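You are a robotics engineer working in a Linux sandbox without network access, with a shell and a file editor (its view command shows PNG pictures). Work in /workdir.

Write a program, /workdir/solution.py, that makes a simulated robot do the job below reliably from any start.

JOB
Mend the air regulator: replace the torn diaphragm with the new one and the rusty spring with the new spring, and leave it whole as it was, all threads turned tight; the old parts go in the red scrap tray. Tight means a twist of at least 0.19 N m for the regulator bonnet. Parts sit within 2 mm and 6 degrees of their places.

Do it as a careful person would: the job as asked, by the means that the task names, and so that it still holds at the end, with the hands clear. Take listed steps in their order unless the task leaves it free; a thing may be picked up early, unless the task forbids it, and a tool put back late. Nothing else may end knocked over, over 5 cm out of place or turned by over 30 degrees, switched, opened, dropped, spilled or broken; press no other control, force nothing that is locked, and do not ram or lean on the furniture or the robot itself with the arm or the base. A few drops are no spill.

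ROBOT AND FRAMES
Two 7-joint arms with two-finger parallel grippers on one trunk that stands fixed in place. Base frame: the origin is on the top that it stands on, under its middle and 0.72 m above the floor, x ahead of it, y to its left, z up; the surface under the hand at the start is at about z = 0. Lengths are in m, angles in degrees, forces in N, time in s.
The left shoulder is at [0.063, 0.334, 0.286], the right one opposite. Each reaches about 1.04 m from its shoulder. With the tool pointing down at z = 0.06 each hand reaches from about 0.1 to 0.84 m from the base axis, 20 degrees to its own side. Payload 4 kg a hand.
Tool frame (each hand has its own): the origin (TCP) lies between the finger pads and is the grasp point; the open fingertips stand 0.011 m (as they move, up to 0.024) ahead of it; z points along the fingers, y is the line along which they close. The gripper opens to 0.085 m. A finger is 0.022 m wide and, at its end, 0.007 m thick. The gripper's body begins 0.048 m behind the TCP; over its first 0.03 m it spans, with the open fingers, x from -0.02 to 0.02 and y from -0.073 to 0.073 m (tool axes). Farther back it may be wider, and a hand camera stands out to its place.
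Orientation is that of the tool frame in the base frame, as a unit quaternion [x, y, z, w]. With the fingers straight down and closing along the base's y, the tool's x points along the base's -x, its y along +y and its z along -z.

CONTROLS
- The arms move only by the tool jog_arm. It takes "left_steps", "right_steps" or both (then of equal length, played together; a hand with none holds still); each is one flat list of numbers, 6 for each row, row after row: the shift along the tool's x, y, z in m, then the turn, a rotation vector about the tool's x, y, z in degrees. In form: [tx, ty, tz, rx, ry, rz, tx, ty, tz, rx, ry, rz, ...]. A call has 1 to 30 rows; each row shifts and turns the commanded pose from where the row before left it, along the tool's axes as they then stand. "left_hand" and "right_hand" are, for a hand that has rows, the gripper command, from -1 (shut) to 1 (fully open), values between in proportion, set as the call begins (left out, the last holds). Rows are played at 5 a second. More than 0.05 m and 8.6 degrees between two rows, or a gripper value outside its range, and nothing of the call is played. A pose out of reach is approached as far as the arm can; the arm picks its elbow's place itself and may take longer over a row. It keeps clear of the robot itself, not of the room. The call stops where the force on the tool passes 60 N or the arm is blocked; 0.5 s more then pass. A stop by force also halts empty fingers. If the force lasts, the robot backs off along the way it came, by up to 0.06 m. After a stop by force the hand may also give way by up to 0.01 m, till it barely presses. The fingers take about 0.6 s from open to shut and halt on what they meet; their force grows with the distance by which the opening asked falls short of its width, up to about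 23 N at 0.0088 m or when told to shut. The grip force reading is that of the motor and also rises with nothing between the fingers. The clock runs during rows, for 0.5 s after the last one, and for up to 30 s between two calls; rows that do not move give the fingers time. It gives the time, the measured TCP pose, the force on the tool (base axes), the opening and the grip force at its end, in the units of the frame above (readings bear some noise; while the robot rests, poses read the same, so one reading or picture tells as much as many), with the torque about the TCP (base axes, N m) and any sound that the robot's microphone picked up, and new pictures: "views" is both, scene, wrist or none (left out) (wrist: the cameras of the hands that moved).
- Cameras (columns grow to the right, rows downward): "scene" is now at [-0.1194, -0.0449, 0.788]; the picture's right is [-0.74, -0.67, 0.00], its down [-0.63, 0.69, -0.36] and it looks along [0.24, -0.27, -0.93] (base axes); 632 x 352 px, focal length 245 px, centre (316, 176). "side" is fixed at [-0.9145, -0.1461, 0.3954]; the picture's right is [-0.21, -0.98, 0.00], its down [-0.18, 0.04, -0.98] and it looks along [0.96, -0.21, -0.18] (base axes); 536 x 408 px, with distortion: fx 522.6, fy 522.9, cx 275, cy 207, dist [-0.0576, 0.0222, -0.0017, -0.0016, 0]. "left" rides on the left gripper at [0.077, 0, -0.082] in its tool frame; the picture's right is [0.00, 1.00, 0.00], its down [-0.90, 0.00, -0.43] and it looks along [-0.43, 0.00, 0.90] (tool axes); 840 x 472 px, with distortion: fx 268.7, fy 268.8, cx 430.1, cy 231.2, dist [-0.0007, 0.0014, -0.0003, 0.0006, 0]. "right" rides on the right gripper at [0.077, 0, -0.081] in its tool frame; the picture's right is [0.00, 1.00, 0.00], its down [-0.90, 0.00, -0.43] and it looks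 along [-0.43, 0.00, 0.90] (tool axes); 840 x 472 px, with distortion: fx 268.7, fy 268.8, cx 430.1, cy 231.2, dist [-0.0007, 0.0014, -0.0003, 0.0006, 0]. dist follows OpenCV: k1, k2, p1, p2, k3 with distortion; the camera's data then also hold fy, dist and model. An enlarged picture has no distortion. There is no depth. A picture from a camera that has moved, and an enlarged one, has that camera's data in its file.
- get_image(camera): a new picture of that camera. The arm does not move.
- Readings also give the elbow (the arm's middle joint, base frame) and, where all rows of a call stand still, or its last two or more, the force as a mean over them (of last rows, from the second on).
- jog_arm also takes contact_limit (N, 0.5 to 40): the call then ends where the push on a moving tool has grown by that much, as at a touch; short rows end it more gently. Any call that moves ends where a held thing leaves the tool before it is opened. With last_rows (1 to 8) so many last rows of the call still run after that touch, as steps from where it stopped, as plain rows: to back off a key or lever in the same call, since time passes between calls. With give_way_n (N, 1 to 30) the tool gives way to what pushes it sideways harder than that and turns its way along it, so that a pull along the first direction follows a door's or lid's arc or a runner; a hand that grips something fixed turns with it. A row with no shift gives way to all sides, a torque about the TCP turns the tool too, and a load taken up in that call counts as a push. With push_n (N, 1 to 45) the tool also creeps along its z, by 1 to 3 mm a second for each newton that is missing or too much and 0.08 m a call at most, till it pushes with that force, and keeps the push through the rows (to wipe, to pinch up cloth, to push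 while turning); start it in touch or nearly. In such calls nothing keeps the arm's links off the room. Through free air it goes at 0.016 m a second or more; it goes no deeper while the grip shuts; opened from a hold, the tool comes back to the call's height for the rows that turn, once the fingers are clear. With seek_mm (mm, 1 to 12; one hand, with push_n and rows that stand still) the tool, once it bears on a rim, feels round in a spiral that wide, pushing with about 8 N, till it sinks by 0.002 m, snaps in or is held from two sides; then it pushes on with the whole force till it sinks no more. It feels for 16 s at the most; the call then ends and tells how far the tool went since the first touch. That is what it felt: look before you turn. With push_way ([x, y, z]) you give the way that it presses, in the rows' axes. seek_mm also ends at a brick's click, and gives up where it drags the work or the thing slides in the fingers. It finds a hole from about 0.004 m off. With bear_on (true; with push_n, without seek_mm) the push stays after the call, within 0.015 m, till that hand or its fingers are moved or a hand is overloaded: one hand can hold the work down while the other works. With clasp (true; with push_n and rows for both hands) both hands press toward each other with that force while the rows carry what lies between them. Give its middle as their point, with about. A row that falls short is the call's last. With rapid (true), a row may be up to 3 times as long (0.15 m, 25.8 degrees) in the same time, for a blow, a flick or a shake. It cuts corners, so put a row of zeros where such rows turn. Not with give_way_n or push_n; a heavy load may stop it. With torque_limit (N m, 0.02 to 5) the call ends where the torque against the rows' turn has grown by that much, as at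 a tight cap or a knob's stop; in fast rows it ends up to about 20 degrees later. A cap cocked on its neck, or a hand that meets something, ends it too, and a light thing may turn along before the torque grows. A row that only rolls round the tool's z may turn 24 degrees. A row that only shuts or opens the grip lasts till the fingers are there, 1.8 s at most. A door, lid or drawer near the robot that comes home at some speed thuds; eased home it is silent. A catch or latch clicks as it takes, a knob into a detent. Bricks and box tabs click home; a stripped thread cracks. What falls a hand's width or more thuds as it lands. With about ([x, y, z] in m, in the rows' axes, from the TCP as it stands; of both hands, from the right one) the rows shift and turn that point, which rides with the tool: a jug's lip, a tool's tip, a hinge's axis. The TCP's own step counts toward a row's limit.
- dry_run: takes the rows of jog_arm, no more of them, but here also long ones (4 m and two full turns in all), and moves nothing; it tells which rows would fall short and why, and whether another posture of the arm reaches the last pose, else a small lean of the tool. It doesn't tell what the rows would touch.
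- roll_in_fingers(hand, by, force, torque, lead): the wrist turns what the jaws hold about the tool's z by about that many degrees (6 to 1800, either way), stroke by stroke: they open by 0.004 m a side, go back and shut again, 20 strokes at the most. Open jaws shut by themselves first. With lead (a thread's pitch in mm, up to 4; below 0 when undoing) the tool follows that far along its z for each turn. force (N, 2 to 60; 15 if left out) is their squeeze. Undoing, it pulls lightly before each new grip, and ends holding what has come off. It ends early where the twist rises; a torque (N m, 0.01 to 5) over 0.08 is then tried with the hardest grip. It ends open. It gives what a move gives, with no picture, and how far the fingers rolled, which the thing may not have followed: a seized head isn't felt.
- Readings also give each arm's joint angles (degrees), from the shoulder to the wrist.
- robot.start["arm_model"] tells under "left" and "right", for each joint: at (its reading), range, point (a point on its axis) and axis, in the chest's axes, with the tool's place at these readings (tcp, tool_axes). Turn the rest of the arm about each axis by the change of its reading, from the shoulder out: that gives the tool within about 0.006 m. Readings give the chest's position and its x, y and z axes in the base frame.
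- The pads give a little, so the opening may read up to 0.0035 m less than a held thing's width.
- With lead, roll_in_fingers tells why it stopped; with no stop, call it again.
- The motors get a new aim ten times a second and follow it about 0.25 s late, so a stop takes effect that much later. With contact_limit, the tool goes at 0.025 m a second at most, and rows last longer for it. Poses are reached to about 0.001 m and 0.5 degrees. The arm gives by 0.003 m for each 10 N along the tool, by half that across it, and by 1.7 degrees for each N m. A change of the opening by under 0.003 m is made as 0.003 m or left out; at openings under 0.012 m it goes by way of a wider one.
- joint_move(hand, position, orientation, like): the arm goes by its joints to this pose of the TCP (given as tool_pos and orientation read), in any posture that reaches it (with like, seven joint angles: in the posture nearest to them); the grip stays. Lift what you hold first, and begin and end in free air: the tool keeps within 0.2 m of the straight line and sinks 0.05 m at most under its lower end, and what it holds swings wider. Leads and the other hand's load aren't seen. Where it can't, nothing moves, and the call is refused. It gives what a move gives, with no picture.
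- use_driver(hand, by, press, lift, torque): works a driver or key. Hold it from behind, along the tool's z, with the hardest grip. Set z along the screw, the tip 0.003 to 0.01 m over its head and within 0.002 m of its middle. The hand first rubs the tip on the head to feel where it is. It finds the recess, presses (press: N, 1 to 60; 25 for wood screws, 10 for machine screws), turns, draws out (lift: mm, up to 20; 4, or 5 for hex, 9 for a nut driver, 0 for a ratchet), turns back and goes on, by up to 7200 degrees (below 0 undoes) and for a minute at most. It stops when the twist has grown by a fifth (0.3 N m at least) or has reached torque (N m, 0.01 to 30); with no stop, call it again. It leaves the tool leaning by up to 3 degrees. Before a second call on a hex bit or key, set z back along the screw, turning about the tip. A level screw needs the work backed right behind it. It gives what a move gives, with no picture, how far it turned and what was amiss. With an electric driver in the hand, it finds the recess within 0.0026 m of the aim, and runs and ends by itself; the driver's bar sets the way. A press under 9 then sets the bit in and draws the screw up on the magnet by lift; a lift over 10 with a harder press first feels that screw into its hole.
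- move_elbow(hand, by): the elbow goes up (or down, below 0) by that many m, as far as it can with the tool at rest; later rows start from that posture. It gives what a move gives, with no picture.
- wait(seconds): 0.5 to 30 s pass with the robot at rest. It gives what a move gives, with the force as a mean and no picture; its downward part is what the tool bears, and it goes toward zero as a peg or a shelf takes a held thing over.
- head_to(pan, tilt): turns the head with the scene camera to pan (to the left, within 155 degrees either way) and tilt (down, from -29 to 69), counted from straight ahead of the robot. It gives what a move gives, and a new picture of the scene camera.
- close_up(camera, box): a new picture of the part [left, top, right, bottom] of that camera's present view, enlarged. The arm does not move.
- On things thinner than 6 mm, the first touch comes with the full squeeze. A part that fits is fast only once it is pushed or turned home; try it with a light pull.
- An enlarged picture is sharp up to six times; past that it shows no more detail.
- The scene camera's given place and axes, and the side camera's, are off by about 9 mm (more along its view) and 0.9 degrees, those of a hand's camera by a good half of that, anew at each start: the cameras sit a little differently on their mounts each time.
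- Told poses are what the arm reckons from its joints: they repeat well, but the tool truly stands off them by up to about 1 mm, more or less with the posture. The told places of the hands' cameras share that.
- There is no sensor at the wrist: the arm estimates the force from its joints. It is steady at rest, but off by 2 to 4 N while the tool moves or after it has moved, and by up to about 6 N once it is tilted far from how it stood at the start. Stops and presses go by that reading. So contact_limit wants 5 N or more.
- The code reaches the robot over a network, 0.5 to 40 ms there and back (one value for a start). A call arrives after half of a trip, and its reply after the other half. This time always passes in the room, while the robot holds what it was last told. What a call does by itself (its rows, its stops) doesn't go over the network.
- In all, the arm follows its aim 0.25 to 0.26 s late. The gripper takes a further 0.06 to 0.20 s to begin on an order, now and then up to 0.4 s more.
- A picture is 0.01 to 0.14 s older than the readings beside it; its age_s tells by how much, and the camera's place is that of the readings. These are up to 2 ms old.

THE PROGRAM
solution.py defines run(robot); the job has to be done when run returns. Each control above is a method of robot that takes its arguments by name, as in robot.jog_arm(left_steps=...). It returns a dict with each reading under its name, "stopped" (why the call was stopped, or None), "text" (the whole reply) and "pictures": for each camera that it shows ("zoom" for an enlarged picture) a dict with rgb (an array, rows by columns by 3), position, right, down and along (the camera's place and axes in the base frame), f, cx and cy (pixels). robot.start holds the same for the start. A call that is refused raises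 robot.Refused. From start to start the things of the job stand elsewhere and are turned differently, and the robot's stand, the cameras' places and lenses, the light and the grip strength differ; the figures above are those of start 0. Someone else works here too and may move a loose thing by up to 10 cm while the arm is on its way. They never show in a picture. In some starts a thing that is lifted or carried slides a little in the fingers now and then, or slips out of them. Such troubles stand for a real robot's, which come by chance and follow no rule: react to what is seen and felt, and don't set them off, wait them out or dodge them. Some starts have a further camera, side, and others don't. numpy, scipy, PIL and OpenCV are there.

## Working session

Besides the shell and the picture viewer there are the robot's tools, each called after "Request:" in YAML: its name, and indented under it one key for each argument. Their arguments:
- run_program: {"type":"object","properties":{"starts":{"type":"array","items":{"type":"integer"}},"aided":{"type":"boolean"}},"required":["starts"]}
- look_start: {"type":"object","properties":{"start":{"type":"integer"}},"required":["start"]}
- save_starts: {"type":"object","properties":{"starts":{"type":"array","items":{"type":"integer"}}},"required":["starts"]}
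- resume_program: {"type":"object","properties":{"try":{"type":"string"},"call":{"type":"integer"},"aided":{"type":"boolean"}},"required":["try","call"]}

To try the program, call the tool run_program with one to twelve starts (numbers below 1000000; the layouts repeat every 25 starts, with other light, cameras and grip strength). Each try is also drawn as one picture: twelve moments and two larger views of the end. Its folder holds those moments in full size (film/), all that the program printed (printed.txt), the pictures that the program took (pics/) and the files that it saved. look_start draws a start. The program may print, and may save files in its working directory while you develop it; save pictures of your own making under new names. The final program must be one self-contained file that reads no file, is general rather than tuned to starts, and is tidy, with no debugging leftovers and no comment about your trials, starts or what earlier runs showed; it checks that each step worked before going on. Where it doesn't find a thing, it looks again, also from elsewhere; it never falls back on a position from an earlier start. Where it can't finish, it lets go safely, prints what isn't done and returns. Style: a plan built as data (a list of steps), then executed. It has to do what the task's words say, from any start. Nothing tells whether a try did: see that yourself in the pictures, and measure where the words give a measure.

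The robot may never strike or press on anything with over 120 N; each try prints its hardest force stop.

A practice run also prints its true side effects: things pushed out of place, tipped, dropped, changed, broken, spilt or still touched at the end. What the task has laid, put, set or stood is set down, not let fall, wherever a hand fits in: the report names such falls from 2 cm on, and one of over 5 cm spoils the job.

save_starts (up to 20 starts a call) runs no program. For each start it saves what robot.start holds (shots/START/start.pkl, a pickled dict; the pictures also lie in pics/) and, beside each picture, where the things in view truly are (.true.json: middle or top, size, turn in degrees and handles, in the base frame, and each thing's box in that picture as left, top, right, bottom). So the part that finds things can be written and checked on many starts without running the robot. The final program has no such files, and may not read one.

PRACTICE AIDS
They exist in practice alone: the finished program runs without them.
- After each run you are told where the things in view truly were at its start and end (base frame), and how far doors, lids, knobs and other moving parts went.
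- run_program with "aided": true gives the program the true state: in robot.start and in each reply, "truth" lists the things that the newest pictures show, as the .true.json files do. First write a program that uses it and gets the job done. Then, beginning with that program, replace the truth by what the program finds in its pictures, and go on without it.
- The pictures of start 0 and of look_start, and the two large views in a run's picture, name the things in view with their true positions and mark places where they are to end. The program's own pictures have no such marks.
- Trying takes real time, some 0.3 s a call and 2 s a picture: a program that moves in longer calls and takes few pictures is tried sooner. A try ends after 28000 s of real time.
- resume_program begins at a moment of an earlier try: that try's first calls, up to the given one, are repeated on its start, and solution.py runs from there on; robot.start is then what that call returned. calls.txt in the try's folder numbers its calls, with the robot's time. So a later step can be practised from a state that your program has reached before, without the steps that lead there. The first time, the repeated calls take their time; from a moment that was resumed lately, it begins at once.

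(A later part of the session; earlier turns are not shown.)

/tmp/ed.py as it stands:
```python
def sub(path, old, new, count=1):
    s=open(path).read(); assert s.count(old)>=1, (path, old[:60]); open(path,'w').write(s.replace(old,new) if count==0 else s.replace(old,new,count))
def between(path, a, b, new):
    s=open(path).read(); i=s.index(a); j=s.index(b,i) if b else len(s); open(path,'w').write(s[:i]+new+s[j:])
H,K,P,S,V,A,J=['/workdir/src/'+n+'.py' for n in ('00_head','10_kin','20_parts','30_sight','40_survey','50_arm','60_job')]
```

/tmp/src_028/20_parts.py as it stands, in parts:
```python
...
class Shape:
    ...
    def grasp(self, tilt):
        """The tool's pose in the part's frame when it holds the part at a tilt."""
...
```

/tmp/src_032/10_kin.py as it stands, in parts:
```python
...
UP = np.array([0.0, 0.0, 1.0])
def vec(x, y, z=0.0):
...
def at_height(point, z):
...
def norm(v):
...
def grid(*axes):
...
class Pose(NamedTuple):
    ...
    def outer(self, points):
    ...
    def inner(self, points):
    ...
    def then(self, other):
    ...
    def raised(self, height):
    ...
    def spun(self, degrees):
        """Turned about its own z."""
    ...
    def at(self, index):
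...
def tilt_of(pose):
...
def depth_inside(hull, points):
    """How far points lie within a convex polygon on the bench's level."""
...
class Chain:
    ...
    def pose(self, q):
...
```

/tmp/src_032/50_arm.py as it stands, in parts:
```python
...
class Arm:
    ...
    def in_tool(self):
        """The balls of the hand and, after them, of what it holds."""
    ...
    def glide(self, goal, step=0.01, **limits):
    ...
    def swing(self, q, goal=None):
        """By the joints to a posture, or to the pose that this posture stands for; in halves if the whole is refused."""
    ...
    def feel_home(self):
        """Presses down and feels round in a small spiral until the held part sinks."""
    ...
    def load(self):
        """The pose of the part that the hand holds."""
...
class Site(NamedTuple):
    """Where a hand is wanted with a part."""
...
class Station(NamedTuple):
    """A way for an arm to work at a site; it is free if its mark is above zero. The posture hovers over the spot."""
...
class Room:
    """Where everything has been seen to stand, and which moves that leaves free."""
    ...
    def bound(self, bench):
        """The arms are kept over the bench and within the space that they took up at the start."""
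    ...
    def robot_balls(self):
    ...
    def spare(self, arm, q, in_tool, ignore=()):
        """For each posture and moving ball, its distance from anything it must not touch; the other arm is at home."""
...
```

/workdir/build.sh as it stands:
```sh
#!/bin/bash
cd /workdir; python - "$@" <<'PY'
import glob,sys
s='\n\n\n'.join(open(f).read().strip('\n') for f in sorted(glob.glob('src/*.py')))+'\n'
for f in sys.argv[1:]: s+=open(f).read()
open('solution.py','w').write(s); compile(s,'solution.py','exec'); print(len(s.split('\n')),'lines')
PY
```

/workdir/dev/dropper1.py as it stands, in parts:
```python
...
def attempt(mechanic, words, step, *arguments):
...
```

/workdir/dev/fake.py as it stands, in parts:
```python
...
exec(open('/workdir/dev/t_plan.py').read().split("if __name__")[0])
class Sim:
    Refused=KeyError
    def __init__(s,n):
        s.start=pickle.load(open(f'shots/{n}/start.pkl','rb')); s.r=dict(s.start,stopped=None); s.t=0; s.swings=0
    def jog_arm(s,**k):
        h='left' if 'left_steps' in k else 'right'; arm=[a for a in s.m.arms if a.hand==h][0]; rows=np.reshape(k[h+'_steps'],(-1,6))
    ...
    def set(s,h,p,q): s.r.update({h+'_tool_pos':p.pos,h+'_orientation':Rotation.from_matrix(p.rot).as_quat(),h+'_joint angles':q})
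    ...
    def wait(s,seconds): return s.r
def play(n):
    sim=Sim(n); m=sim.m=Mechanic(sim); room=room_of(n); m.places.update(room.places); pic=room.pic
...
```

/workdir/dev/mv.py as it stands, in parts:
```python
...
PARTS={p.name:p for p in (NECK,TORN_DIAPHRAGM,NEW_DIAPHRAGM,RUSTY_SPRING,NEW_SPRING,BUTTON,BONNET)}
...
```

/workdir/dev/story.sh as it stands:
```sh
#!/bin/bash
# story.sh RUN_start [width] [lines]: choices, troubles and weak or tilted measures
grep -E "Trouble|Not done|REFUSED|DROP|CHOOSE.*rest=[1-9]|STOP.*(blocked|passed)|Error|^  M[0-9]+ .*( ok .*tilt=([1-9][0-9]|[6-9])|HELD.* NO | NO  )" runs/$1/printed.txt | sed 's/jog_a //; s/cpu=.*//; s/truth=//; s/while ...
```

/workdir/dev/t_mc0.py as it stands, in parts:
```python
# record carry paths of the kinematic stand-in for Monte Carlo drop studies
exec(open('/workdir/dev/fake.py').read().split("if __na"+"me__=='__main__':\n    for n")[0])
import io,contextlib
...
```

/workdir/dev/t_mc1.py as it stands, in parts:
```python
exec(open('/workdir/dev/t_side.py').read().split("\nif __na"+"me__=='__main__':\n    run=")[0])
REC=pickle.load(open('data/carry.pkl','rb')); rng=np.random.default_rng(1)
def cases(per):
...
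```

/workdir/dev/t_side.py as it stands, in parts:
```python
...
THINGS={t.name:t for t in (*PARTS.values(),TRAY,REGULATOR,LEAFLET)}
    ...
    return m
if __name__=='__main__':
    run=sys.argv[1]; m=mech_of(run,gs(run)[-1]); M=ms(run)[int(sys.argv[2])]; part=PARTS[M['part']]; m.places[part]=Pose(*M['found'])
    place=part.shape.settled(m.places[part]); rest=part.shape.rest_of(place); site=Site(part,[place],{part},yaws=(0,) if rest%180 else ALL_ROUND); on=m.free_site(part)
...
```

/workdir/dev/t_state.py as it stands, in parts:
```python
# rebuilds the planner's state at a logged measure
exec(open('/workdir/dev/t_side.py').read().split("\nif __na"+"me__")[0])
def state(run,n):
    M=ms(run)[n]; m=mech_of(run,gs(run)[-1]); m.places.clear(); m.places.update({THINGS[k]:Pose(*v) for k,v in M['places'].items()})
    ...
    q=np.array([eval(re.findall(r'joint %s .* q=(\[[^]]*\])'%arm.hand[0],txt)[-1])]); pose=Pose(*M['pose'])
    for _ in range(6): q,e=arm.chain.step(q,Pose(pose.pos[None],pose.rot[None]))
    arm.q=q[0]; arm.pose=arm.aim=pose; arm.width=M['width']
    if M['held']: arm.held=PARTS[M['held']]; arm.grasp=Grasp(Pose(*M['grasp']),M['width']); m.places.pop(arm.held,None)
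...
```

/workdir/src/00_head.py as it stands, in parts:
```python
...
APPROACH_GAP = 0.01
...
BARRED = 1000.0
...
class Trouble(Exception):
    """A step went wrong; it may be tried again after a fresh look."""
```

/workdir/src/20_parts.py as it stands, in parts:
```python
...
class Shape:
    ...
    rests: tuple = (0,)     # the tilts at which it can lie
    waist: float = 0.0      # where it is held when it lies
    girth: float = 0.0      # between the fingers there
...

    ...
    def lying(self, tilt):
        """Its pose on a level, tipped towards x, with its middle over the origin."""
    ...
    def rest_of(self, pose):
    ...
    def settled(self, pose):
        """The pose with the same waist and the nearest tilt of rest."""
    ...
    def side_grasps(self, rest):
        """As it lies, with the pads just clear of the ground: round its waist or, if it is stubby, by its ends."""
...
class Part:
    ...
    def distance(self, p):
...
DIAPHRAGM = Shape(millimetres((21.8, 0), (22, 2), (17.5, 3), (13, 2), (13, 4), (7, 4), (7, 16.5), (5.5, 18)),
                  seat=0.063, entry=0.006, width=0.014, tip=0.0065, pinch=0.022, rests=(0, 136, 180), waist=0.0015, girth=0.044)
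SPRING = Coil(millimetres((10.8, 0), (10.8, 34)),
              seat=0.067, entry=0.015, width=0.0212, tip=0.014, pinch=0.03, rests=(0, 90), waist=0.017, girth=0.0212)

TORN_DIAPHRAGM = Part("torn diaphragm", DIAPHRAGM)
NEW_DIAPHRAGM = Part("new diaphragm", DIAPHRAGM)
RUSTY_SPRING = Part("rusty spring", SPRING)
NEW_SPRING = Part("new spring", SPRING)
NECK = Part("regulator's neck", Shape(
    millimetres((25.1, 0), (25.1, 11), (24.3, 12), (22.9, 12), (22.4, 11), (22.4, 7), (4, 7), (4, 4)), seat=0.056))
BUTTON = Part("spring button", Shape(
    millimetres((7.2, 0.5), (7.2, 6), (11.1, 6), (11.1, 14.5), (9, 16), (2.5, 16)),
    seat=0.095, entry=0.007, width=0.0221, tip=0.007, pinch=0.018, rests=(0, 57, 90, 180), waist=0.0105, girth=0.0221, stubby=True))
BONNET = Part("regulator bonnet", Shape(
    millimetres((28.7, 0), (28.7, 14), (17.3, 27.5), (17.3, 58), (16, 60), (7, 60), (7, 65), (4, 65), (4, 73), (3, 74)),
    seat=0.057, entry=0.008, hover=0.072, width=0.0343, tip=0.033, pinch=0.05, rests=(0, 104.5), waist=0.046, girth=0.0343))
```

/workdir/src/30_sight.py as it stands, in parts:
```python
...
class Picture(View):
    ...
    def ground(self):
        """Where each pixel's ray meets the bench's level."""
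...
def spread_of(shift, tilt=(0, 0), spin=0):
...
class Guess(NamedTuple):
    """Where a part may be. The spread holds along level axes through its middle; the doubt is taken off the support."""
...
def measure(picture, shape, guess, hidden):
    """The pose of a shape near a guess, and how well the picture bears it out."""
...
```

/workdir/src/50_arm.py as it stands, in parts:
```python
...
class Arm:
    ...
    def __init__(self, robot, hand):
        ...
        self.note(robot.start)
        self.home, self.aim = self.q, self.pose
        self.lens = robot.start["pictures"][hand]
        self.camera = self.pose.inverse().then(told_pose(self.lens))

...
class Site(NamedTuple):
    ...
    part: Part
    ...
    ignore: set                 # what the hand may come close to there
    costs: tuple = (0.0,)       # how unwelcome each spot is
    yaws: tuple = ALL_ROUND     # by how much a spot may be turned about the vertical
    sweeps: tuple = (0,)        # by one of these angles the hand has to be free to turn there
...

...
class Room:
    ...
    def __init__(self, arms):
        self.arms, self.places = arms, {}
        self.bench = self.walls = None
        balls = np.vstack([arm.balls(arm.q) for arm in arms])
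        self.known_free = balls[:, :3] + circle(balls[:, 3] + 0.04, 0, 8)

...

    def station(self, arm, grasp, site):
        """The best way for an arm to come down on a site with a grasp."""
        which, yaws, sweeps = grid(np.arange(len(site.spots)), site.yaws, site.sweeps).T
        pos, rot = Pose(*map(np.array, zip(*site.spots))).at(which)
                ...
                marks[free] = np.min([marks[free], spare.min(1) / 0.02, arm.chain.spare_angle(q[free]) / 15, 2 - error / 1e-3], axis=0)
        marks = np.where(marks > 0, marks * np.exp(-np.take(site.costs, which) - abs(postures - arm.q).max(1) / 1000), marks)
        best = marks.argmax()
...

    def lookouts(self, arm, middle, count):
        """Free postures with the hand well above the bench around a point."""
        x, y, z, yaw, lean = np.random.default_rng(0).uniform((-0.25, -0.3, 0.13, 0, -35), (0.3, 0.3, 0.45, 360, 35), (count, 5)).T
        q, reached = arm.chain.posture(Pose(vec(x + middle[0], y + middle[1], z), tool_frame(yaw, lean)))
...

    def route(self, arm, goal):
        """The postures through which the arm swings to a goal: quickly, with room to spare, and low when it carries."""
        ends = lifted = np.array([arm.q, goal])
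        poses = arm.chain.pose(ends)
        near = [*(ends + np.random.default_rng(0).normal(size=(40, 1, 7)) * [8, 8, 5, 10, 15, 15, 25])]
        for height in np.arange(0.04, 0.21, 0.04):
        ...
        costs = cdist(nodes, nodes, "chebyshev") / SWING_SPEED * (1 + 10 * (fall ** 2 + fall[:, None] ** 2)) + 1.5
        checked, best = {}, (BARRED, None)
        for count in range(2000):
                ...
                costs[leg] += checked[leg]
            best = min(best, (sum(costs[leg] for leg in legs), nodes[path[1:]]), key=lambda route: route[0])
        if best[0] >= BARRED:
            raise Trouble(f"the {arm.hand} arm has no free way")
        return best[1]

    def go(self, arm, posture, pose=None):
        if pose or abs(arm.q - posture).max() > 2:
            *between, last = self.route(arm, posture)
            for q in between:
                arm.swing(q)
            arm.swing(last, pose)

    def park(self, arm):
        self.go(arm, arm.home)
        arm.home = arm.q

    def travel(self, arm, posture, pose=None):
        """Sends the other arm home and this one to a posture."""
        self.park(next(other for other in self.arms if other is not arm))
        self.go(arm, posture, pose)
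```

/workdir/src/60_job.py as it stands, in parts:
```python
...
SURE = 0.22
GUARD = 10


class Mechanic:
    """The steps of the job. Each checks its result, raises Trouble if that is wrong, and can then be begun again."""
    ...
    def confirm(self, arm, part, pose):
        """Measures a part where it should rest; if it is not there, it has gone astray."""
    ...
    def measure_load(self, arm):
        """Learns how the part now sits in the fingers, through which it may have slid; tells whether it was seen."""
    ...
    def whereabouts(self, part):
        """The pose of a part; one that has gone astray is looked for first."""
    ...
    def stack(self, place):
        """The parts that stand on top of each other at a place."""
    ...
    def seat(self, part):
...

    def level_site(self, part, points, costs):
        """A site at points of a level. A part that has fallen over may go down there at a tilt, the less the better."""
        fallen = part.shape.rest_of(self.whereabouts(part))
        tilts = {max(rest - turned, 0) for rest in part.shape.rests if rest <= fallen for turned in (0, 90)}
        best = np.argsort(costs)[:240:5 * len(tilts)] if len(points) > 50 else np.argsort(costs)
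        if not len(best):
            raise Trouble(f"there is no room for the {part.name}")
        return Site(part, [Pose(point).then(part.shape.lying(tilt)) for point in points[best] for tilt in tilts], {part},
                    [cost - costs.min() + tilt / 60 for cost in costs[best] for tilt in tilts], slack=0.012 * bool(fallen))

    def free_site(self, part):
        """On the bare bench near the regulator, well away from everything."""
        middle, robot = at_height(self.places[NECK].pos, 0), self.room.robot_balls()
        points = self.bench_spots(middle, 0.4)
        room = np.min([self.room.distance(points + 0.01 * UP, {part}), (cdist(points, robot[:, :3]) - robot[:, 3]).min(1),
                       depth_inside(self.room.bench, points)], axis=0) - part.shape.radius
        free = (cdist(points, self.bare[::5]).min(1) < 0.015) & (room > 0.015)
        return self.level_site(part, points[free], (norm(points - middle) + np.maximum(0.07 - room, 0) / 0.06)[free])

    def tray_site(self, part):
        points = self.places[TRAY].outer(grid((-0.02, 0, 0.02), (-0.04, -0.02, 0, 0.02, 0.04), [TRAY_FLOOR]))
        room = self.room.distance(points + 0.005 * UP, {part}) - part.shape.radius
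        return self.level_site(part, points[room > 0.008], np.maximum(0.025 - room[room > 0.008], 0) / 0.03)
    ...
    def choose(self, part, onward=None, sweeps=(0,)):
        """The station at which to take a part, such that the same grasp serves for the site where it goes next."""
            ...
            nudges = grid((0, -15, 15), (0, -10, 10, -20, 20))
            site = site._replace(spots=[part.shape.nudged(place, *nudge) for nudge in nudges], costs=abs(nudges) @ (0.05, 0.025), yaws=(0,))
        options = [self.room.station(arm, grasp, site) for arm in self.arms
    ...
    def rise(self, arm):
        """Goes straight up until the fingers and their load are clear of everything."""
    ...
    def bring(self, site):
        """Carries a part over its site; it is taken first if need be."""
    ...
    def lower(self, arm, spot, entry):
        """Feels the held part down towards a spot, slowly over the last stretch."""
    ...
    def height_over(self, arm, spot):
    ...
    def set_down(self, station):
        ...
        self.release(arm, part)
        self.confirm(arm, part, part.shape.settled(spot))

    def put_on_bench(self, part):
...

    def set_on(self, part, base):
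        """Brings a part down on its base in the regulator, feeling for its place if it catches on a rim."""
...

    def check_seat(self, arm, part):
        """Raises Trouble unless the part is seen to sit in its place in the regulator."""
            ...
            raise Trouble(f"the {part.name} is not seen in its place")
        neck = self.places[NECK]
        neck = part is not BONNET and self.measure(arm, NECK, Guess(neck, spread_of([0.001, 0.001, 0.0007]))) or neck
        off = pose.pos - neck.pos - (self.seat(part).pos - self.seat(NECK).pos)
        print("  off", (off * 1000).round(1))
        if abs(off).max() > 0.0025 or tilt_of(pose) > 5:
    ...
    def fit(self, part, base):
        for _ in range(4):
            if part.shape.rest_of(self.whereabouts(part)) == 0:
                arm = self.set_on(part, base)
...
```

```bash
cd /workdir && cat > dev/t_mc2.py <<'EOF'
# Monte Carlo of the whole righting of a fallen part, on the kinematic stand-in
exec(open('/workdir/dev/t_side.py').read().split("\nif __na"+"me__=='__main__':\n    run=")[0])
exec("class Sim"+open('/workdir/dev/fake.py').read().split("class Sim")[1].split("def play")[0])
import io,contextlib,collections
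REC=pickle.load(open('data/carry.pkl','rb'))
def case(seed):
    rng=np.random.default_rng(seed); n=seed%25
    recs=[r for r in REC[n] if r['part'] not in ('torn diaphragm','rusty spring')]; w=np.array([len(r['path']) for r in recs],float)
    while True:
        sim=Sim(n); m=sim.m=Mechanic(sim); r=recs[rng.choice(len(recs),p=w/w.sum())]; part=PARTS[r['part']]
        m.places.update({THINGS[a]:Pose(*v) for a,v in r['places'].items()}); m.room.bound(vec(r['bench'][:,0],r['bench'][:,1]))
        for a,h in zip(m.arms,r['homes']): a.q=a.home=h; a.pose=a.aim=a.chain.pose(h); sim.set(a.hand,a.pose,h)
        p=m.ground(r['path'][rng.integers(len(r['path']))]+rng.normal(size=3)*.05); rest=rng.choice([t for t in part.shape.rests if t]); bal=m.room.robot_balls()
        if p[2]>0 or m.room.distance(p+.015*UP)<part.shape.radius*.8 or (norm(bal[:,:3]-p-.02*UP)-bal[:,3]).min()<part.shape.radius or depth_inside(m.room.bench,p)<0: continue
        m.places[part]=Pose(p).spun(rng.uniform(0,360)).then(part.shape.lying(rest))
        b=grid(np.arange(-.6,.7,.004),np.arange(-.8,.8,.004),[0]); m.bare=b[depth_inside(m.room.bench,b)>0]
        m.measure=lambda arm,part,guess,*a: arm.load() if arm.held is part else guess.pose
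        m.check_seat=lambda *a: None; m.locate=lambda part: m.astray.discard(part); tk=m.take; m.log=[]
        def take(s): sim.w=s.grasp.width; m.log.append(f"{s.arm.hand[0]}{tilt_of(m.places[part]):.0f}"); return tk(s)
        m.take=take
        return sim,m,part
def one(seed):
    sim,m,part=case(seed); base={NEW_DIAPHRAGM:NECK,BONNET:NECK,NEW_SPRING:NEW_DIAPHRAGM,BUTTON:NEW_SPRING}[part]; buf=io.StringIO(); t=time.time()
    if base not in m.stack(m.places[NECK]): m.places[base]=m.seat(base)
    with contextlib.redirect_stdout(buf): ok=attempt(m,'fit',Mechanic.fit,part,base)
    tr=[l.split(': ')[1][:-1].replace(part.name,'') for l in buf.getvalue().split('\n') if l.startswith('Trouble')]
    return seed,part.name,ok,m.log,tr,round(sim.t),round(time.time()-t)
if __name__=='__main__':
    from multiprocessing import Pool
    seeds=range(*map(int,sys.argv[1:3])); R=Pool(2).map(one,seeds,1)
    for r in R:
        if not r[2] or r[4] or len(r[3])>4: print(*r[:3],' '.join(r[3]),dict(collections.Counter(r[4])),*r[5:])
    ok=[r for r in R if r[2]]; print('ok',len(ok),'of',len(R),'takes',np.mean([len(r[3]) for r in ok]).round(2),'sim',np.mean([r[5] for r in ok]).round(),'cpu',np.mean([r[6] for r in R]).round(1))
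EOF
time OMP_NUM_THREADS=1 OPENBLAS_NUM_THREADS=1 python dev/t_mc2.py 0 60 2>&1 | cut -c1-200
```

```text
3 new diaphragm False  {'no hand can get at the ': 6} 0 1
4 spring button True l57 l0 {'the left arm has no free way': 1} 68 7
5 spring button True l180 l90 l57 l57 l57 l57 l57 l0 {'the  cannot be stood up': 1} 241 16
6 new spring False  {'no hand can get at the ': 6} 0 1
7 regulator bonnet False r104 r104 r104 r104 r104 r104 r104 r104 r104 r104 r104 r104 r104 r104 r104 r104 r104 r104 r104 r104 r104 r104 r104 r104 {'the  cannot be stood up': 6} 545 27
12 spring button False l180 l90 l57 {'the left arm has no free way': 6} 94 34
13 spring button True l180 r90 l57 l57 l0 {'the  cannot be stood up': 1} 186 16
14 spring button False  {'no hand can get at the ': 6} 0 1
19 new diaphragm True l180 r136 l136 l136 r0 {'the  cannot be stood up': 1} 207 15
38 new spring True l90 l90 r90 r90 r90 r90 r0 {'the  cannot be stood up': 1} 217 14
40 spring button True l180 l90 l57 l57 l0 {'the  cannot be stood up': 1} 133 9
42 spring button True r90 r57 r57 r57 r57 r0 {'the  cannot be stood up': 1} 150 7
45 new spring False l90 l0 l0 l0 l0 l0 l0 {'the left arm has no free way': 6} 38 14
51 spring button True l180 l90 l90 l90 l57 l0 {'the  cannot be stood up': 1} 174 12
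52 new spring False  {'no hand can get at the ': 6} 0 2
55 spring button True l180 l180 l90 l57 l57 l57 l0 {'the  cannot be stood up': 1} 197 11
ok 53 of 60 takes 3.23 sim 111.0 cpu 6.6
real	3m18.613s
user	6m27.051s
sys	0m5.617s
```

```bash
cd /workdir && cat > /tmp/e3.py <<'EOF'
exec(open('/tmp/ed.py').read())
# ---- stations
sub(A,'''    costs: tuple = (0.0,)       # how unwelcome each spot is
''','''    costs: np.ndarray = 0.0     # how unwelcome each spot (row) is at each yaw (column)
''')
sub(A,'''    def station(self, arm, grasp, site):
        """The best way for an arm to come down on a site with a grasp."""
''','''    def stations(self, arm, grasp, site):
        """The marks, spots, sweeps and postures of all the ways for an arm to come down on a site with a grasp."""
''')
between(A,'        marks = np.where(marks > 0, marks * np.exp','    def lookouts','''        costs = np.broadcast_to(site.costs, (len(site.spots), len(site.yaws))).repeat(len(site.sweeps))
        return np.maximum(marks, 0) * np.exp(-costs - abs(postures - arm.q).max(1) / 1000), spots, sweeps, postures

    def station(self, arm, grasp, site):
        marks, spots, sweeps, postures = self.stations(arm, grasp, site)
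        best = marks.argmax()
        return Station(marks[best], arm, grasp, site, spots.at(best), sweeps[best], postures[best])

''')
between(J,'    def level_site','    def free_site','''    def level_site(self, part, points, costs):
        """A site at points of a level. A part that has fallen over may go down there at a tilt, the less the better."""
        fallen = part.shape.rest_of(self.whereabouts(part))
        tilts = [rest for rest in part.shape.rests if rest <= fallen] + [part.shape.teeter] * bool(fallen)
        best = np.argsort(costs)[:240:5 * len(tilts)] if len(points) > 50 else np.argsort(costs)
        if not len(best):
            raise Trouble(f"there is no room for the {part.name}")
        sites = [Site(part, [Pose(point).then(part.shape.lying(tilt)) for point in points[best]], {part},
                      costs[best, None] - costs.min() + tilt / 60) for tilt in tilts]
        return Site(part, [spot for site in sites for spot in site.spots], {part},
                    np.vstack([site.costs + self.awkwardness(site) for site in sites]), slack=0.012 * bool(fallen))

    def awkwardness(self, site):
        """For each spot and yaw, how hard it would be to take the part up from there so as to right it."""
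        rest = site.part.shape.rest_of(site.spots[0])
        marks = np.ones(len(site.spots) * len(site.yaws))
        if rest:
            grasp = next(site.part.shape.side_grasps(rest))
            marks = np.max([self.room.stations(arm, grasp, site._replace(costs=0))[0] for arm in self.arms], axis=0)
        return -np.log(marks + 0.02).reshape(len(site.spots), -1)

''')
sub(J,'costs=abs(nudges) @ (0.05, 0.025)','costs=abs(nudges) @ [[0.05], [0.025]]')
sub(J,'''        self.confirm(arm, part, part.shape.settled(spot))
''','''        if part.shape.rest_of(spot) == round(tilt_of(spot), 1):
            self.confirm(arm, part, spot)
        else:
            self.astray.add(part)
''')
sub(P,'''    waist: float = 0.0 ''','''    teeter: float = 18.0    # let go at this tilt, it rights itself
    waist: float = 0.0 ''')
sub(P,'rests=(0, 136, 180), waist','rests=(0, 136, 180), teeter=58, waist')
sub(P,'rests=(0, 104.5), waist','rests=(0, 104.5), teeter=28, waist')
EOF
python /tmp/e3.py; sed -i 's/m.locate=lambda part: m.astray.discard(part)/m.locate=lambda part: (m.astray.discard(part),m.places.update({part:grounded(m,part)}))/' dev/t_mc2.py; python - <<'EOF'
s=open('/workdir/dev/t_mc2.py').read()
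s=s.replace("def case(seed):","""def grounded(m,part):
    p=part.shape.settled(m.places[part]); return Pose(at_height(p.pos,part.shape.lying(part.shape.rest_of(p)).pos[2]),p.rot)
def case(seed):""")
s=s.replace("{tilt_of(m.places[part]):.0f}\")","{tilt_of(m.places[part]):.0f}/{lean(s):.0f}\")").replace("def grounded","def lean(s): R=s.spot.then(s.grasp.pose).rot; return np.degrees(np.arctan2(-R[2,0],-R[2,2]))\ndef grounded")
open('/workdir/dev/t_mc2.py','w').write(s)
EOF
time OMP_NUM_THREADS=1 OPENBLAS_NUM_THREADS=1 python dev/t_mc2.py 0 60 2>&1 | cut -c1-200
```

```text
3 new diaphragm False  {'no hand can get at the ': 6} 0 1
6 new spring False  {'no hand can get at the ': 6} 0 2
12 spring button False l180/-45 l180/-45 l180/-35 l180/-45 l180/-45 l180/-45 l180/-45 l180/-45 l180/-45 l180/-45 l180/-45 l180/-45 l180/-45 l180/-45 l180/-45 l180/-45 l180/-45 l180/-45 l180/-45 l180/-
14 spring button False  {'no hand can get at the ': 6} 0 2
31 regulator bonnet True l104/-35 l0/30 {'the left arm has no free way': 1} 70 12
51 spring button True l180/-45 l180/-45 l180/-55 l90/-45 l0/20 {'the left arm has no free way': 1} 141 11
52 new spring False  {'no hand can get at the ': 6} 0 2
ok 55 of 60 takes 2.55 sim 87.0 cpu 5.6
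real	2m48.440s
user	5m27.425s
sys	0m4.488s
```

```bash
cd /workdir && cat > /tmp/t2.py <<'EOF'
exec(open('/workdir/dev/t_mc2.py').read().split("\nif __na"+"me__")[0])
for seed in (3,6,14,52):
    sim,m,part=case(seed); p=m.places[part]; c=p.outer(UP*part.shape.middle); bal=m.room.robot_balls()
    print(seed,part.name,round(tilt_of(p)),c.round(3),{k.name[:8]:round(float(k.distance(v.inner(c))),3) for k,v in m.places.items() if k is not part and k.distance(v.inner(c))<.06},'robot',(norm(bal[:,:3]-c)-bal[:,3]).min().round(3),'edge',depth_inside(m.room.bench,c).round(3))
sim,m,part=case(12)
for i in range(3):
    site=m.free_site(part); s=m.choose(part,site); print(m.places[part].pos,s.arm.hand,round(lean(s)),round(s.mark,2))
    for g in list(part.shape.side_grasps(180))[:3]+list(part.shape.side_grasps(180))[9:12]:
        for a in m.arms:
            t=m.room.station(a,g,Site(part,[m.places[part]],{part})); o=m.room.station(a,g,site); print('   ',a.hand,round(lean(t)),round(t.mark,2),round(o.mark,2),round(tilt_of(o.spot)),end=';')
    print(); m.put_on_bench(part)
EOF
python /tmp/t2.py
```

```text
3 new diaphragm 136 [0.076 0.056 0.012] {'regulato': 0.044} robot 0.046 edge 0.149
6 new spring 90 [ 0.033 -0.135  0.011] {'regulato': 0.011} robot 0.09 edge 0.223
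14 spring button 90 [ 0.015 -0.263  0.011] {'regulato': 0.033} robot 0.024 edge 0.131
52 new spring 90 [ 0.121 -0.149  0.011] {'regulato': 0.012} robot 0.142 edge 0.273
[ 0.1733 -0.3879  0.016 ] left -45 0.95
    left -45 0.95 0.03 180;    right -45 0.0 0.02 90;    left -55 0.94 0.03 180;    right -55 0.0 0.01 90;    left -35 0.96 0.03 180;    right -35 0.0 0.0 180;    left 45 0.57 0.03 180;    right 45 0.62 0.03 180;    left 55 0.0 0.01 90;    right 55 0.0 0.0 180;    left 35 0.81 0.03 180;    right 35 0.65 0.02 180;
[ 0.17  -0.295  0.016] left -45 1.0
    left -45 1.0 0.04 180;    right -45 0.0 0.02 90;    left -55 0.99 0.04 180;    right -55 0.0 0.01 90;    left -35 0.99 0.04 180;    right -35 0.0 0.0 180;    left 45 0.61 0.03 180;    right 45 0.62 0.03 180;    left 55 0.0 0.02 90;    right 55 0.0 0.0 180;    left 35 0.83 0.03 180;    right 35 0.52 0.03 180;
[ 0.15  -0.415  0.016] left -45 1.0
    left -45 1.0 0.04 180;    right -45 0.0 0.05 90;    left -55 0.99 0.04 180;    right -55 0.0 0.15 90;    left -35 0.99 0.03 180;    right -35 0.0 0.0 180;    left 45 0.58 0.03 180;    right 45 0.62 0.03 180;    left 55 0.0 0.0 90;    right 55 0.0 0.0 180;    left 35 0.83 0.03 180;    right 35 0.61 0.01 180;
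```

```bash
cd /workdir && cat > /tmp/t3.py <<'EOF'
exec(open('/workdir/dev/t_mc2.py').read().split("\nif __na"+"me__")[0])
exec("def state"+open('/workdir/dev/t_state.py').read().split("def state")[1])
_route=Room.route
def report(room,arm,goal):
    print('FAIL',arm.hand,arm.q.round(),'->',goal.round(),'held',arm.held and arm.held.name,'ends',room.spare(arm,np.array([arm.q,goal]),arm.in_tool()).min(1).round(3),arm.chain.pose(np.array([arm.q,goal])).pos.round(2).tolist(),file=sys.stderr)
    q=arm.q; res=[]
    for a,b in ((q,arm.home),(arm.home,goal)):
        arm.q=a
        try: res.append(len(_route(room,arm,b)))
        except Trouble: res.append(None)
    arm.q=q
    rng=np.random.default_rng; out=[]
    for k in range(1,6):
        np.random.default_rng=lambda s: rng(k); t=time.time()
        try: out.append((len(_route(room,arm,goal)),round(time.time()-t,1)))
        except Trouble: out.append((None,round(time.time()-t,1)))
    np.random.default_rng=rng
    print('   via home',res,'other seeds',out,file=sys.stderr)
def route(room,arm,goal):
    try: return _route(room,arm,goal)
    except Trouble: report(room,arm,goal); raise
Room.route=route
m,arm,part=state('033_start1',35); s=m.choose(part,m.free_site(part)); arm.width=s.grasp.width+APPROACH_GAP
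try: m.room.route(arm,np.array([100.,43,0,99,-57,20,105]))
except Trouble: pass
for seed in (31,51): one(seed)
EOF
python /tmp/t3.py
```

```text
FAIL left [ 82.  59.   1. 104.  77. -60. -19.] -> [100.  43.   0.  99. -57.  20. 105.] held None ends [0.022 0.019] [[-0.12, -0.26, 0.07], [-0.14, -0.26, 0.08]]
   via home [3, 2] other seeds [(None, 2.1), (4, 2.9), (None, 2.1), (None, 1.6), (None, 1.6)]
FAIL left [ 78.  41.   0. 101. -50.  49. 125.] -> [131.  35.   0. 111.  69.  42.  52.] held regulator bonnet ends [0.039 0.02 ] [[-0.02, -0.17, 0.1], [-0.11, -0.16, 0.14]]
   via home [2, 2] other seeds [(None, 4.3), (5, 3.1), (4, 1.9), (None, 6.0), (6, 5.6)]
FAIL left [ 54.  63.   0.  61. -35.  87. 138.] -> [ 96.  51.   0.  96.  76. -24. 131.] held spring button ends [0.027 0.034] [[0.21, -0.18, 0.08], [-0.13, -0.33, 0.07]]
   via home [1, None] other seeds [(None, 5.3), (3, 0.6), (None, 2.6), (None, 5.2), (None, 4.1)]
```

```bash
cd /workdir && cat > /tmp/e4.py <<'EOF'
exec(open('/tmp/ed.py').read())
sub(A,'''        self.home, self.aim = self.q, self.pose
''','''        self.home, self.aim, self.dead_ends = self.q, self.pose, []
''')
sub(A,'''        self.bench = self.walls = None
''','''        self.bench = self.walls = None
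        self.random = np.random.default_rng(0)
''')
sub(A,'np.random.default_rng(0).uniform((-0.25','self.random.uniform((-0.25')
sub(A,'np.random.default_rng(0).normal(size=(40','self.random.normal(size=(40')
sub(A,'''        return np.maximum(marks, 0) * np.exp(-costs - abs(postures - arm.q).max(1) / 1000), spots, sweeps, postures
''','''        costs = costs + abs(postures - arm.q).max(1) / 1000 + sum(abs(postures - q)[:, :6].max(1) < 40 for q in arm.dead_ends)
        return np.maximum(marks, 0) * np.exp(-costs), spots, sweeps, postures
''')
sub(A,'''    def route(self, arm, goal):
        """The postures through which the arm swings to a goal: quickly, with room to spare, and low when it carries."""
        ends = lifted = np.array([arm.q, goal])
''','''    def route(self, arm, start, goal):
        """The postures, if any, through which the arm can swing: quickly, with room to spare, and low when it carries."""
        ends = lifted = np.array([start, goal])
''')
sub(A,'checked, best = {}, (BARRED, None)','checked, best = {}, (BARRED, [])')
sub(A,'nodes[path[1:]]), key','list(nodes[path[1:]])), key')
between(A,'        if best[0] >= BARRED:','    def park','''        return best[1]

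    def go(self, arm, posture, pose=None):
        """Swings to a posture, by way of home if there is no shorter way."""
        if not pose and abs(arm.q - posture).max() < 2:
            return
        for stops in ([arm.q, posture], [arm.q, arm.home, posture]):
            routes = [self.route(arm, *ends) for ends in zip(stops, stops[1:])]
            if all(routes):
                for q in sum(routes, [])[:-1]:
                    arm.swing(q)
                return arm.swing(posture, pose)
        arm.dead_ends.append(posture)
        raise Trouble(f"the {arm.hand} arm has no free way")

''')
sub(P,'waist=0.017, girth=0.0212)','waist=0.017, girth=0.0212, stubby=True)')
sub(J,'best = np.argsort(costs)[:240:5 * len(tilts)] if len(points) > 50 else np.argsort(costs)','best = np.argsort(costs)[:480 if fallen else 240:5 * len(tilts)] if len(points) > 50 else np.argsort(costs)')
# ---- seating: the neck leads, the base only refines
between(J,'    def set_on','    def check_seat','''    def seat_seen(self, arm, part):
        """The seat of a part, going by where the hand's camera sees the regulator's neck."""
        neck = self.measure(arm, NECK, Guess(self.seat(NECK), spread_of([0.0015, 0.0015, 0.0007]))) or self.seat(NECK)
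        self.places[NECK] = Pose(at_height(neck.pos, NECK.shape.seat))
        return self.seat(part).raised(neck.pos[2] - NECK.shape.seat)

    def set_on(self, part, base):
        """Brings a part down on its base in the regulator, feeling for its place if it catches on a rim."""
        site = Site(part, [self.seat(part)], self.stack(self.places[NECK]) | {part})
        for _ in range(3):
            station = self.bring(site)
            arm, under = station.arm, self.seat_seen(station.arm, base)
            under = base is not NECK and self.measure(arm, base, Guess(under, spread_of([0.0006, 0.0006, 0.0002]))) or under
            spot = Pose(under.pos + self.seat(part).pos - self.seat(base).pos, station.spot.rot)
            self.lower(arm, spot, part.shape.entry)
            print(f"  left {self.height_over(arm, spot):.4f}")
            if HOME_GAP < self.height_over(arm, spot) < part.shape.entry + 0.003:
                arm.feel_home()
                print(f"  left {self.height_over(arm, spot):.4f} after seek")
            if self.height_over(arm, spot) < HOME_GAP:
                return arm
            arm.glide(arm.aim.raised(part.shape.hover - self.height_over(arm, spot)))
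            self.measure_load(arm)
            self.rise(arm)
        raise Trouble(f"the {part.name} does not go home")

''')
sub(J,'''        neck = self.places[NECK]
        neck = part is not BONNET and self.measure(arm, NECK, Guess(neck, spread_of([0.001, 0.001, 0.0007]))) or neck
        off = pose.pos - neck.pos - (self.seat(part).pos - self.seat(NECK).pos)
''','''        off = pose.pos - (self.seat(part) if part is BONNET else self.seat_seen(arm, part)).pos
''')
sub(J,'GUARD = 10\n','GUARD = 10\nHOME_GAP = 0.0025\n')
sub(J,'''        for _ in range(4):
            if part.shape.rest_of(self.whereabouts(part)) == 0:''','''        for _ in range(6):
            if part.shape.rest_of(self.whereabouts(part)) == 0:''')
EOF
python /tmp/e4.py; time OMP_NUM_THREADS=1 OPENBLAS_NUM_THREADS=1 python dev/t_mc2.py 0 100 2>&1 | cut -c1-200; grep -hE "^  left" runs/03[0-3]_start*/printed.txt | awk '{printf "%s%s ", $2*1000, ($3?"s":"")}' | fold -w 200
```

```text
1 spring button True r180/35 l180/-45 r180/45 r90/-45 l0/-0 {} 192 16
3 new diaphragm False  {'no hand can get at the ': 6} 0 1
6 new spring False  {'no hand can get at the ': 6} 0 3
12 spring button False l180/-45 l180/-45 l180/-45 l180/-45 l180/-45 l180/-45 l180/-45 l180/-45 l180/-45 l180/-45 l180/-45 l180/-45 l180/-45 l180/-45 l180/-45 l180/-45 l180/-45 l180/-45 l180/-45 l180/-
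14 spring button False  {'no hand can get at the ': 6} 0 2
51 spring button True l180/-45 l180/-45 l180/-55 l90/-45 l0/20 {'the left arm has no free way': 1} 143 21
52 new spring False  {'no hand can get at the ': 6} 0 3
62 spring button False l180/-45 l180/-45 l180/-45 l180/-45 l180/-45 l180/-45 l180/-45 l180/-45 l180/-45 l180/-45 l180/-45 l180/-45 l180/-45 l180/-45 l180/-45 l180/-45 l180/-45 l180/-45 l180/-45 l180/-
78 new diaphragm False  {'no hand can get at the ': 6} 0 2
79 regulator bonnet True l104/1 l0/30 {'the left arm has no free way': 1} 91 15
88 spring button False r180/-45 r180/-25 l180/35 r180/-25 r180/-45 r180/-45 r180/-45 r180/-45 l180/-25 l180/-45 l180/-45 r180/25 r180/-45 r180/-25 l180/35 r180/-25 r180/-45 r180/-45 r180/-45 r180/-45 
96 spring button False  {'no hand can get at the ': 6} 0 2
97 new spring True l90/-0 l90/-45 l0/30 r0/40 {'the left arm has no free way': 1} 167 32
ok 91 of 100 takes 2.52 sim 87.0 cpu 8.8
0.4 0.1 0.9 0.8 0.7 10.6 -1.1s 0.1 1.2 0.6 -0.9 0.6 0.3 -0.2 0.7 0.3 0.2 0.7 10.7 -1.6s 1.3 1.5 0.5 10.3 -2s 1.4 0.7 3.8 -0.1s -0.1 0.7 0.5 0.6 -0.3 0.7 0.6 0.3 -1 0.7 0.1 0.3 -0.5 1.2 0.4 0.2 -1.7 1 
0 3.7 -0.3s -1 0.7 0.5 0.6 -1.5 0.6 0.9 0.8 0.8 0 1 0.3 -1.5 0.1 -0.5 2.2 2.7s 2.5 2.7s 2.7 3s 2.9 3.2s 3.1 3.1s 3 3s 3 3.7s 3.1 3.3s 3 3.4s 3 2.9s 3 3.3s 2.8 2.9s 0.5 -0.4 0.5 0.7 4.7 0.7s -0.8 
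real	8m12.936s
user	14m15.733s
sys	0m18.886s
```

```bash
cd /workdir && cat > /tmp/e5.py <<'EOF'
exec(open('/tmp/ed.py').read())
sub(J,'costs.min() + tilt / 60)','costs.min() + tilt / 40)')
sub(J,'return -np.log(marks + 0.02).reshape(len(site.spots), -1)','return np.maximum(1.2 - 3 * marks, 0).reshape(len(site.spots), -1)')
EOF
python /tmp/e5.py; sed -i 's/seeds=range(\*map(int,sys.argv\[1:3\]))/seeds=eval(sys.argv[1])/; s/if not r\[2\] or r\[4\] or len(r\[3\])>4/if not r[2] or r[4] or len(r[3])>4 or len(R)<15/' dev/t_mc2.py; time OMP_NUM_THREADS=1 OPENBLAS_NUM_THREADS=1 python dev/t_mc2.py "[1,12,51,62,79,88,97,5,7,38,55,19]" 2>&1 | cut -c1-200;  sed -i 's/for seed in (3,6,14,52):/for seed in (6,52,78,96):/; /^sim,m,part=case(12)/,$d' /tmp/t2.py; python /tmp/t2.py
```

```text
1 spring button True r180/35 l90/35 l0/30 {} 124 6
12 spring button True l180/-45 r90/-0 l57/-45 l0/-0 {} 132 8
51 spring button True l180/-45 r90/-35 r0/30 {} 118 11
62 spring button True l180/-45 r90/-0 l57/-35 l0/20 {} 141 10
79 regulator bonnet True l104/1 l0/30 {'the left arm has no free way': 1} 91 14
88 spring button True r180/-45 l90/10 r0/20 {} 167 20
97 new spring True l90/-0 l0/-0 {} 63 2
5 spring button True l180/-45 r90/-45 r0/40 {} 114 14
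7 regulator bonnet True r104/1 r0/10 {} 93 7
38 new spring True l90/15 l90/-45 l0/40 {} 96 7
55 spring button True l180/35 r90/35 l0/40 {} 130 13
19 new diaphragm True l180/-45 r136/-35 r0/40 {} 97 12
ok 12 of 12 takes 2.92 sim 114.0 cpu 10.3
6 new spring 90 [ 0.033 -0.135  0.011] {'regulato': 0.011} robot 0.09 edge 0.223
52 new spring 90 [ 0.121 -0.149  0.011] {'regulato': 0.012} robot 0.142 edge 0.273
78 new diaphragm 180 [0.075 0.015 0.011] {'red scra': 0.04} robot 0.028 edge 0.148
96 spring button 90 [0.061 0.039 0.011] {'red scra': 0.05} robot 0.024 edge 0.18
real	1m4.165s
user	2m0.629s
sys	0m3.015s
```

```bash
cd /workdir && export OMP_NUM_THREADS=1 OPENBLAS_NUM_THREADS=1; (python dev/fake.py $(seq 0 12) > /tmp/f1.txt 2>&1 & python dev/fake.py $(seq 13 24) > /tmp/f2.txt 2>&1; wait); cat /tmp/f1.txt /tmp/f2.txt | grep -v "  left" | cut -c1-140; for s in 2 4 8 10; do echo == $s; dev/story.sh 033_start$s 110 | grep -E "DROP|CHOOSE|Trouble"; done; ./build.sh dev/logger.py dev/dropper1.py
```

```text
0 l40:0.62 l10:0.93 l30:0.94 r30:0.48 l-30:0.92 l10:0.96 l10:0.96 l10:0.82 l40:0.65 sim 480s swings 41 cpu 7
1 l10:0.89 l20:0.97 r20:0.82 r10:0.79 l-0:0.92 l-0:0.98 l-0:0.75 l-0:0.96 l10:0.99 sim 460s swings 36 cpu 8
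2 l40:0.63 l20:0.97 l20:0.94 l30:0.92 l10:0.97 l10:0.89 l20:0.89 l20:0.98 l30:0.46 sim 478s swings 42 cpu 9
3 r-0:0.84 r-0:0.95 r10:0.98 r20:0.95 r20:0.87 r-0:0.97 r-0:0.99 r-0:0.95 r-0:0.96 sim 406s swings 29 cpu 6
4 l10:0.92 l-0:0.97 r20:0.90 r10:0.79 l10:0.94 l-0:0.98 l-0:0.97 l20:0.91 l10:0.92 sim 438s swings 33 cpu 7
5 l20:0.54 l10:0.98 l20:0.98 l30:0.94 l20:0.96 l10:0.98 l10:0.96 l20:0.98 l20:0.60 sim 424s swings 33 cpu 6
6 l20:0.53 l10:0.98 l20:0.94 l30:0.92 l20:0.82 l10:0.96 l10:0.86 l20:0.82 l20:0.61 sim 485s swings 42 cpu 11
7 r-0:0.95 r-0:0.96 l30:0.86 r30:0.94 r-0:0.96 r-0:0.99 r-0:0.98 r-0:0.97 r-0:1.00 sim 429s swings 33 cpu 6
8 l10:0.94 l10:0.98 r20:0.82 r10:0.79 l-0:0.94 l10:0.97 l10:0.97 l10:0.94 l10:0.99 sim 443s swings 33 cpu 7
9 l20:0.96 l-0:0.96 l20:0.97 l30:0.95 l-0:0.97 l10:0.63 l-0:0.97 l10:0.95 l20:0.98 sim 430s swings 33 cpu 5
10 l20:0.46 l10:0.98 l30:0.98 l40:0.94 l10:0.91 l10:0.96 l10:0.98 l20:0.98 l20:0.51 sim 420s swings 30 cpu 5
11 l-0:0.88 l-0:0.95 l20:0.96 l30:0.95 l-0:0.97 l-0:0.99 l-0:0.96 l-0:0.94 l-0:0.98 sim 421s swings 33 cpu 6
12 l-0:0.95 r20:0.81 r30:0.80 r20:0.66 r20:0.75 l-0:0.95 r20:0.87 l-0:0.97 l-0:1.00 sim 469s swings 39 cpu 8
13 l40:0.63 l10:0.82 l10:0.90 l20:0.94 l10:0.93 l10:0.88 l10:0.89 l20:0.82 l30:0.47 sim 504s swings 44 cpu 9
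14 l20:0.54 l10:0.98 l20:0.93 l30:0.92 l20:0.93 l10:0.96 l10:0.91 l20:0.98 l20:0.60 sim 487s swings 44 cpu 16
15 l20:0.54 l10:0.95 l10:0.97 l20:0.94 l20:0.95 l10:0.99 l10:0.98 l10:0.97 l20:0.59 sim 419s swings 30 cpu 5
16 r-0:0.95 r-0:0.95 r20:0.97 l30:0.86 r-0:0.92 r-0:0.94 r-0:0.97 r-0:0.95 r-0:1.00 sim 459s swings 38 cpu 9
   TROUBLE unscrew the bonnet no hand can get at the regulator bonnet
17 sim 8s swings 3 cpu 1
18 l20:0.72 l-0:0.98 l30:0.96 r30:0.68 l-0:0.93 l20:0.89 l-0:0.98 l10:0.99 l20:0.82 sim 457s swings 35 cpu 10
19 l10:0.89 l20:0.97 r20:0.82 r10:0.79 l-0:0.90 l-0:0.95 l-0:0.74 l10:0.95 l10:0.97 sim 473s swings 39 cpu 9
20 l10:0.93 l-0:0.98 r20:0.82 r10:0.79 l-0:0.94 r20:0.70 l-0:0.94 l10:0.80 l10:0.91 sim 491s swings 36 cpu 7
21 l-0:0.94 l10:0.98 l30:0.97 r30:0.81 l10:0.92 l-0:0.97 l10:0.92 l-0:0.98 l-0:1.00 sim 439s swings 34 cpu 6
22 l10:0.91 r-0:0.94 r-0:0.89 r10:0.92 l-0:0.94 l-0:0.88 r-0:0.92 l-0:0.92 l10:0.89 sim 450s swings 37 cpu 6
23 l20:0.47 l10:0.98 l30:0.96 l30:0.94 l10:0.85 l10:0.89 l10:0.82 l20:0.98 l20:0.51 sim 448s swings 34 cpu 5
24 l40:0.62 l10:0.92 l20:0.95 l30:0.94 l30:0.99 l10:0.98 l20:0.94 l20:0.98 l30:0.46 sim 433s swings 30 cpu 5
== 2
 DROP new spring from [ 0.1499 -0.1872 0.1113]
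Trouble fit the new spring: the new spring slipped in the fingers.
 CHOOSE new spring left mark=0.33 lean=-10 rest=90 
 CHOOSE new spring left mark=0.64 lean=25 rest=90 
Trouble put the button back: the button is not where it was.
 CHOOSE button right mark=0.38 lean=-45 rest=180 
 CHOOSE button right mark=0.95 lean=-0 rest=90 
 CHOOSE button right mark=0.65 lean=45 rest=90 
== 4
Trouble lay the button aside: the button slipped in the fingers.
 DROP new spring from [ 0.1926 -0.0404 0.0747]
Trouble fit the new spring: the new spring slipped in the fingers.
 CHOOSE new spring right mark=0.88 lean=35 rest=90 
 CHOOSE button left mark=0.91 lean=-35 rest=57 
== 8
Trouble unscrew the bonnet: the bonnet slipped in the fingers.
 DROP button from [-0.0368 -0.1227 0.0667]
Trouble lay the button aside: the button slipped in the fingers.
 CHOOSE button right mark=0.12 lean=45 rest=180 
 CHOOSE button right mark=0.24 lean=15 rest=90 
 CHOOSE button right mark=0.28 lean=-0 rest=90 
 CHOOSE button left mark=0.84 lean=-25 rest=57 
Trouble put the button back: the button cannot be stood up.
== 10
 DROP button from [ 0.1301 -0.1477 0.0947]
Trouble lay the button aside: the button slipped in the fingers.
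1759 lines
```

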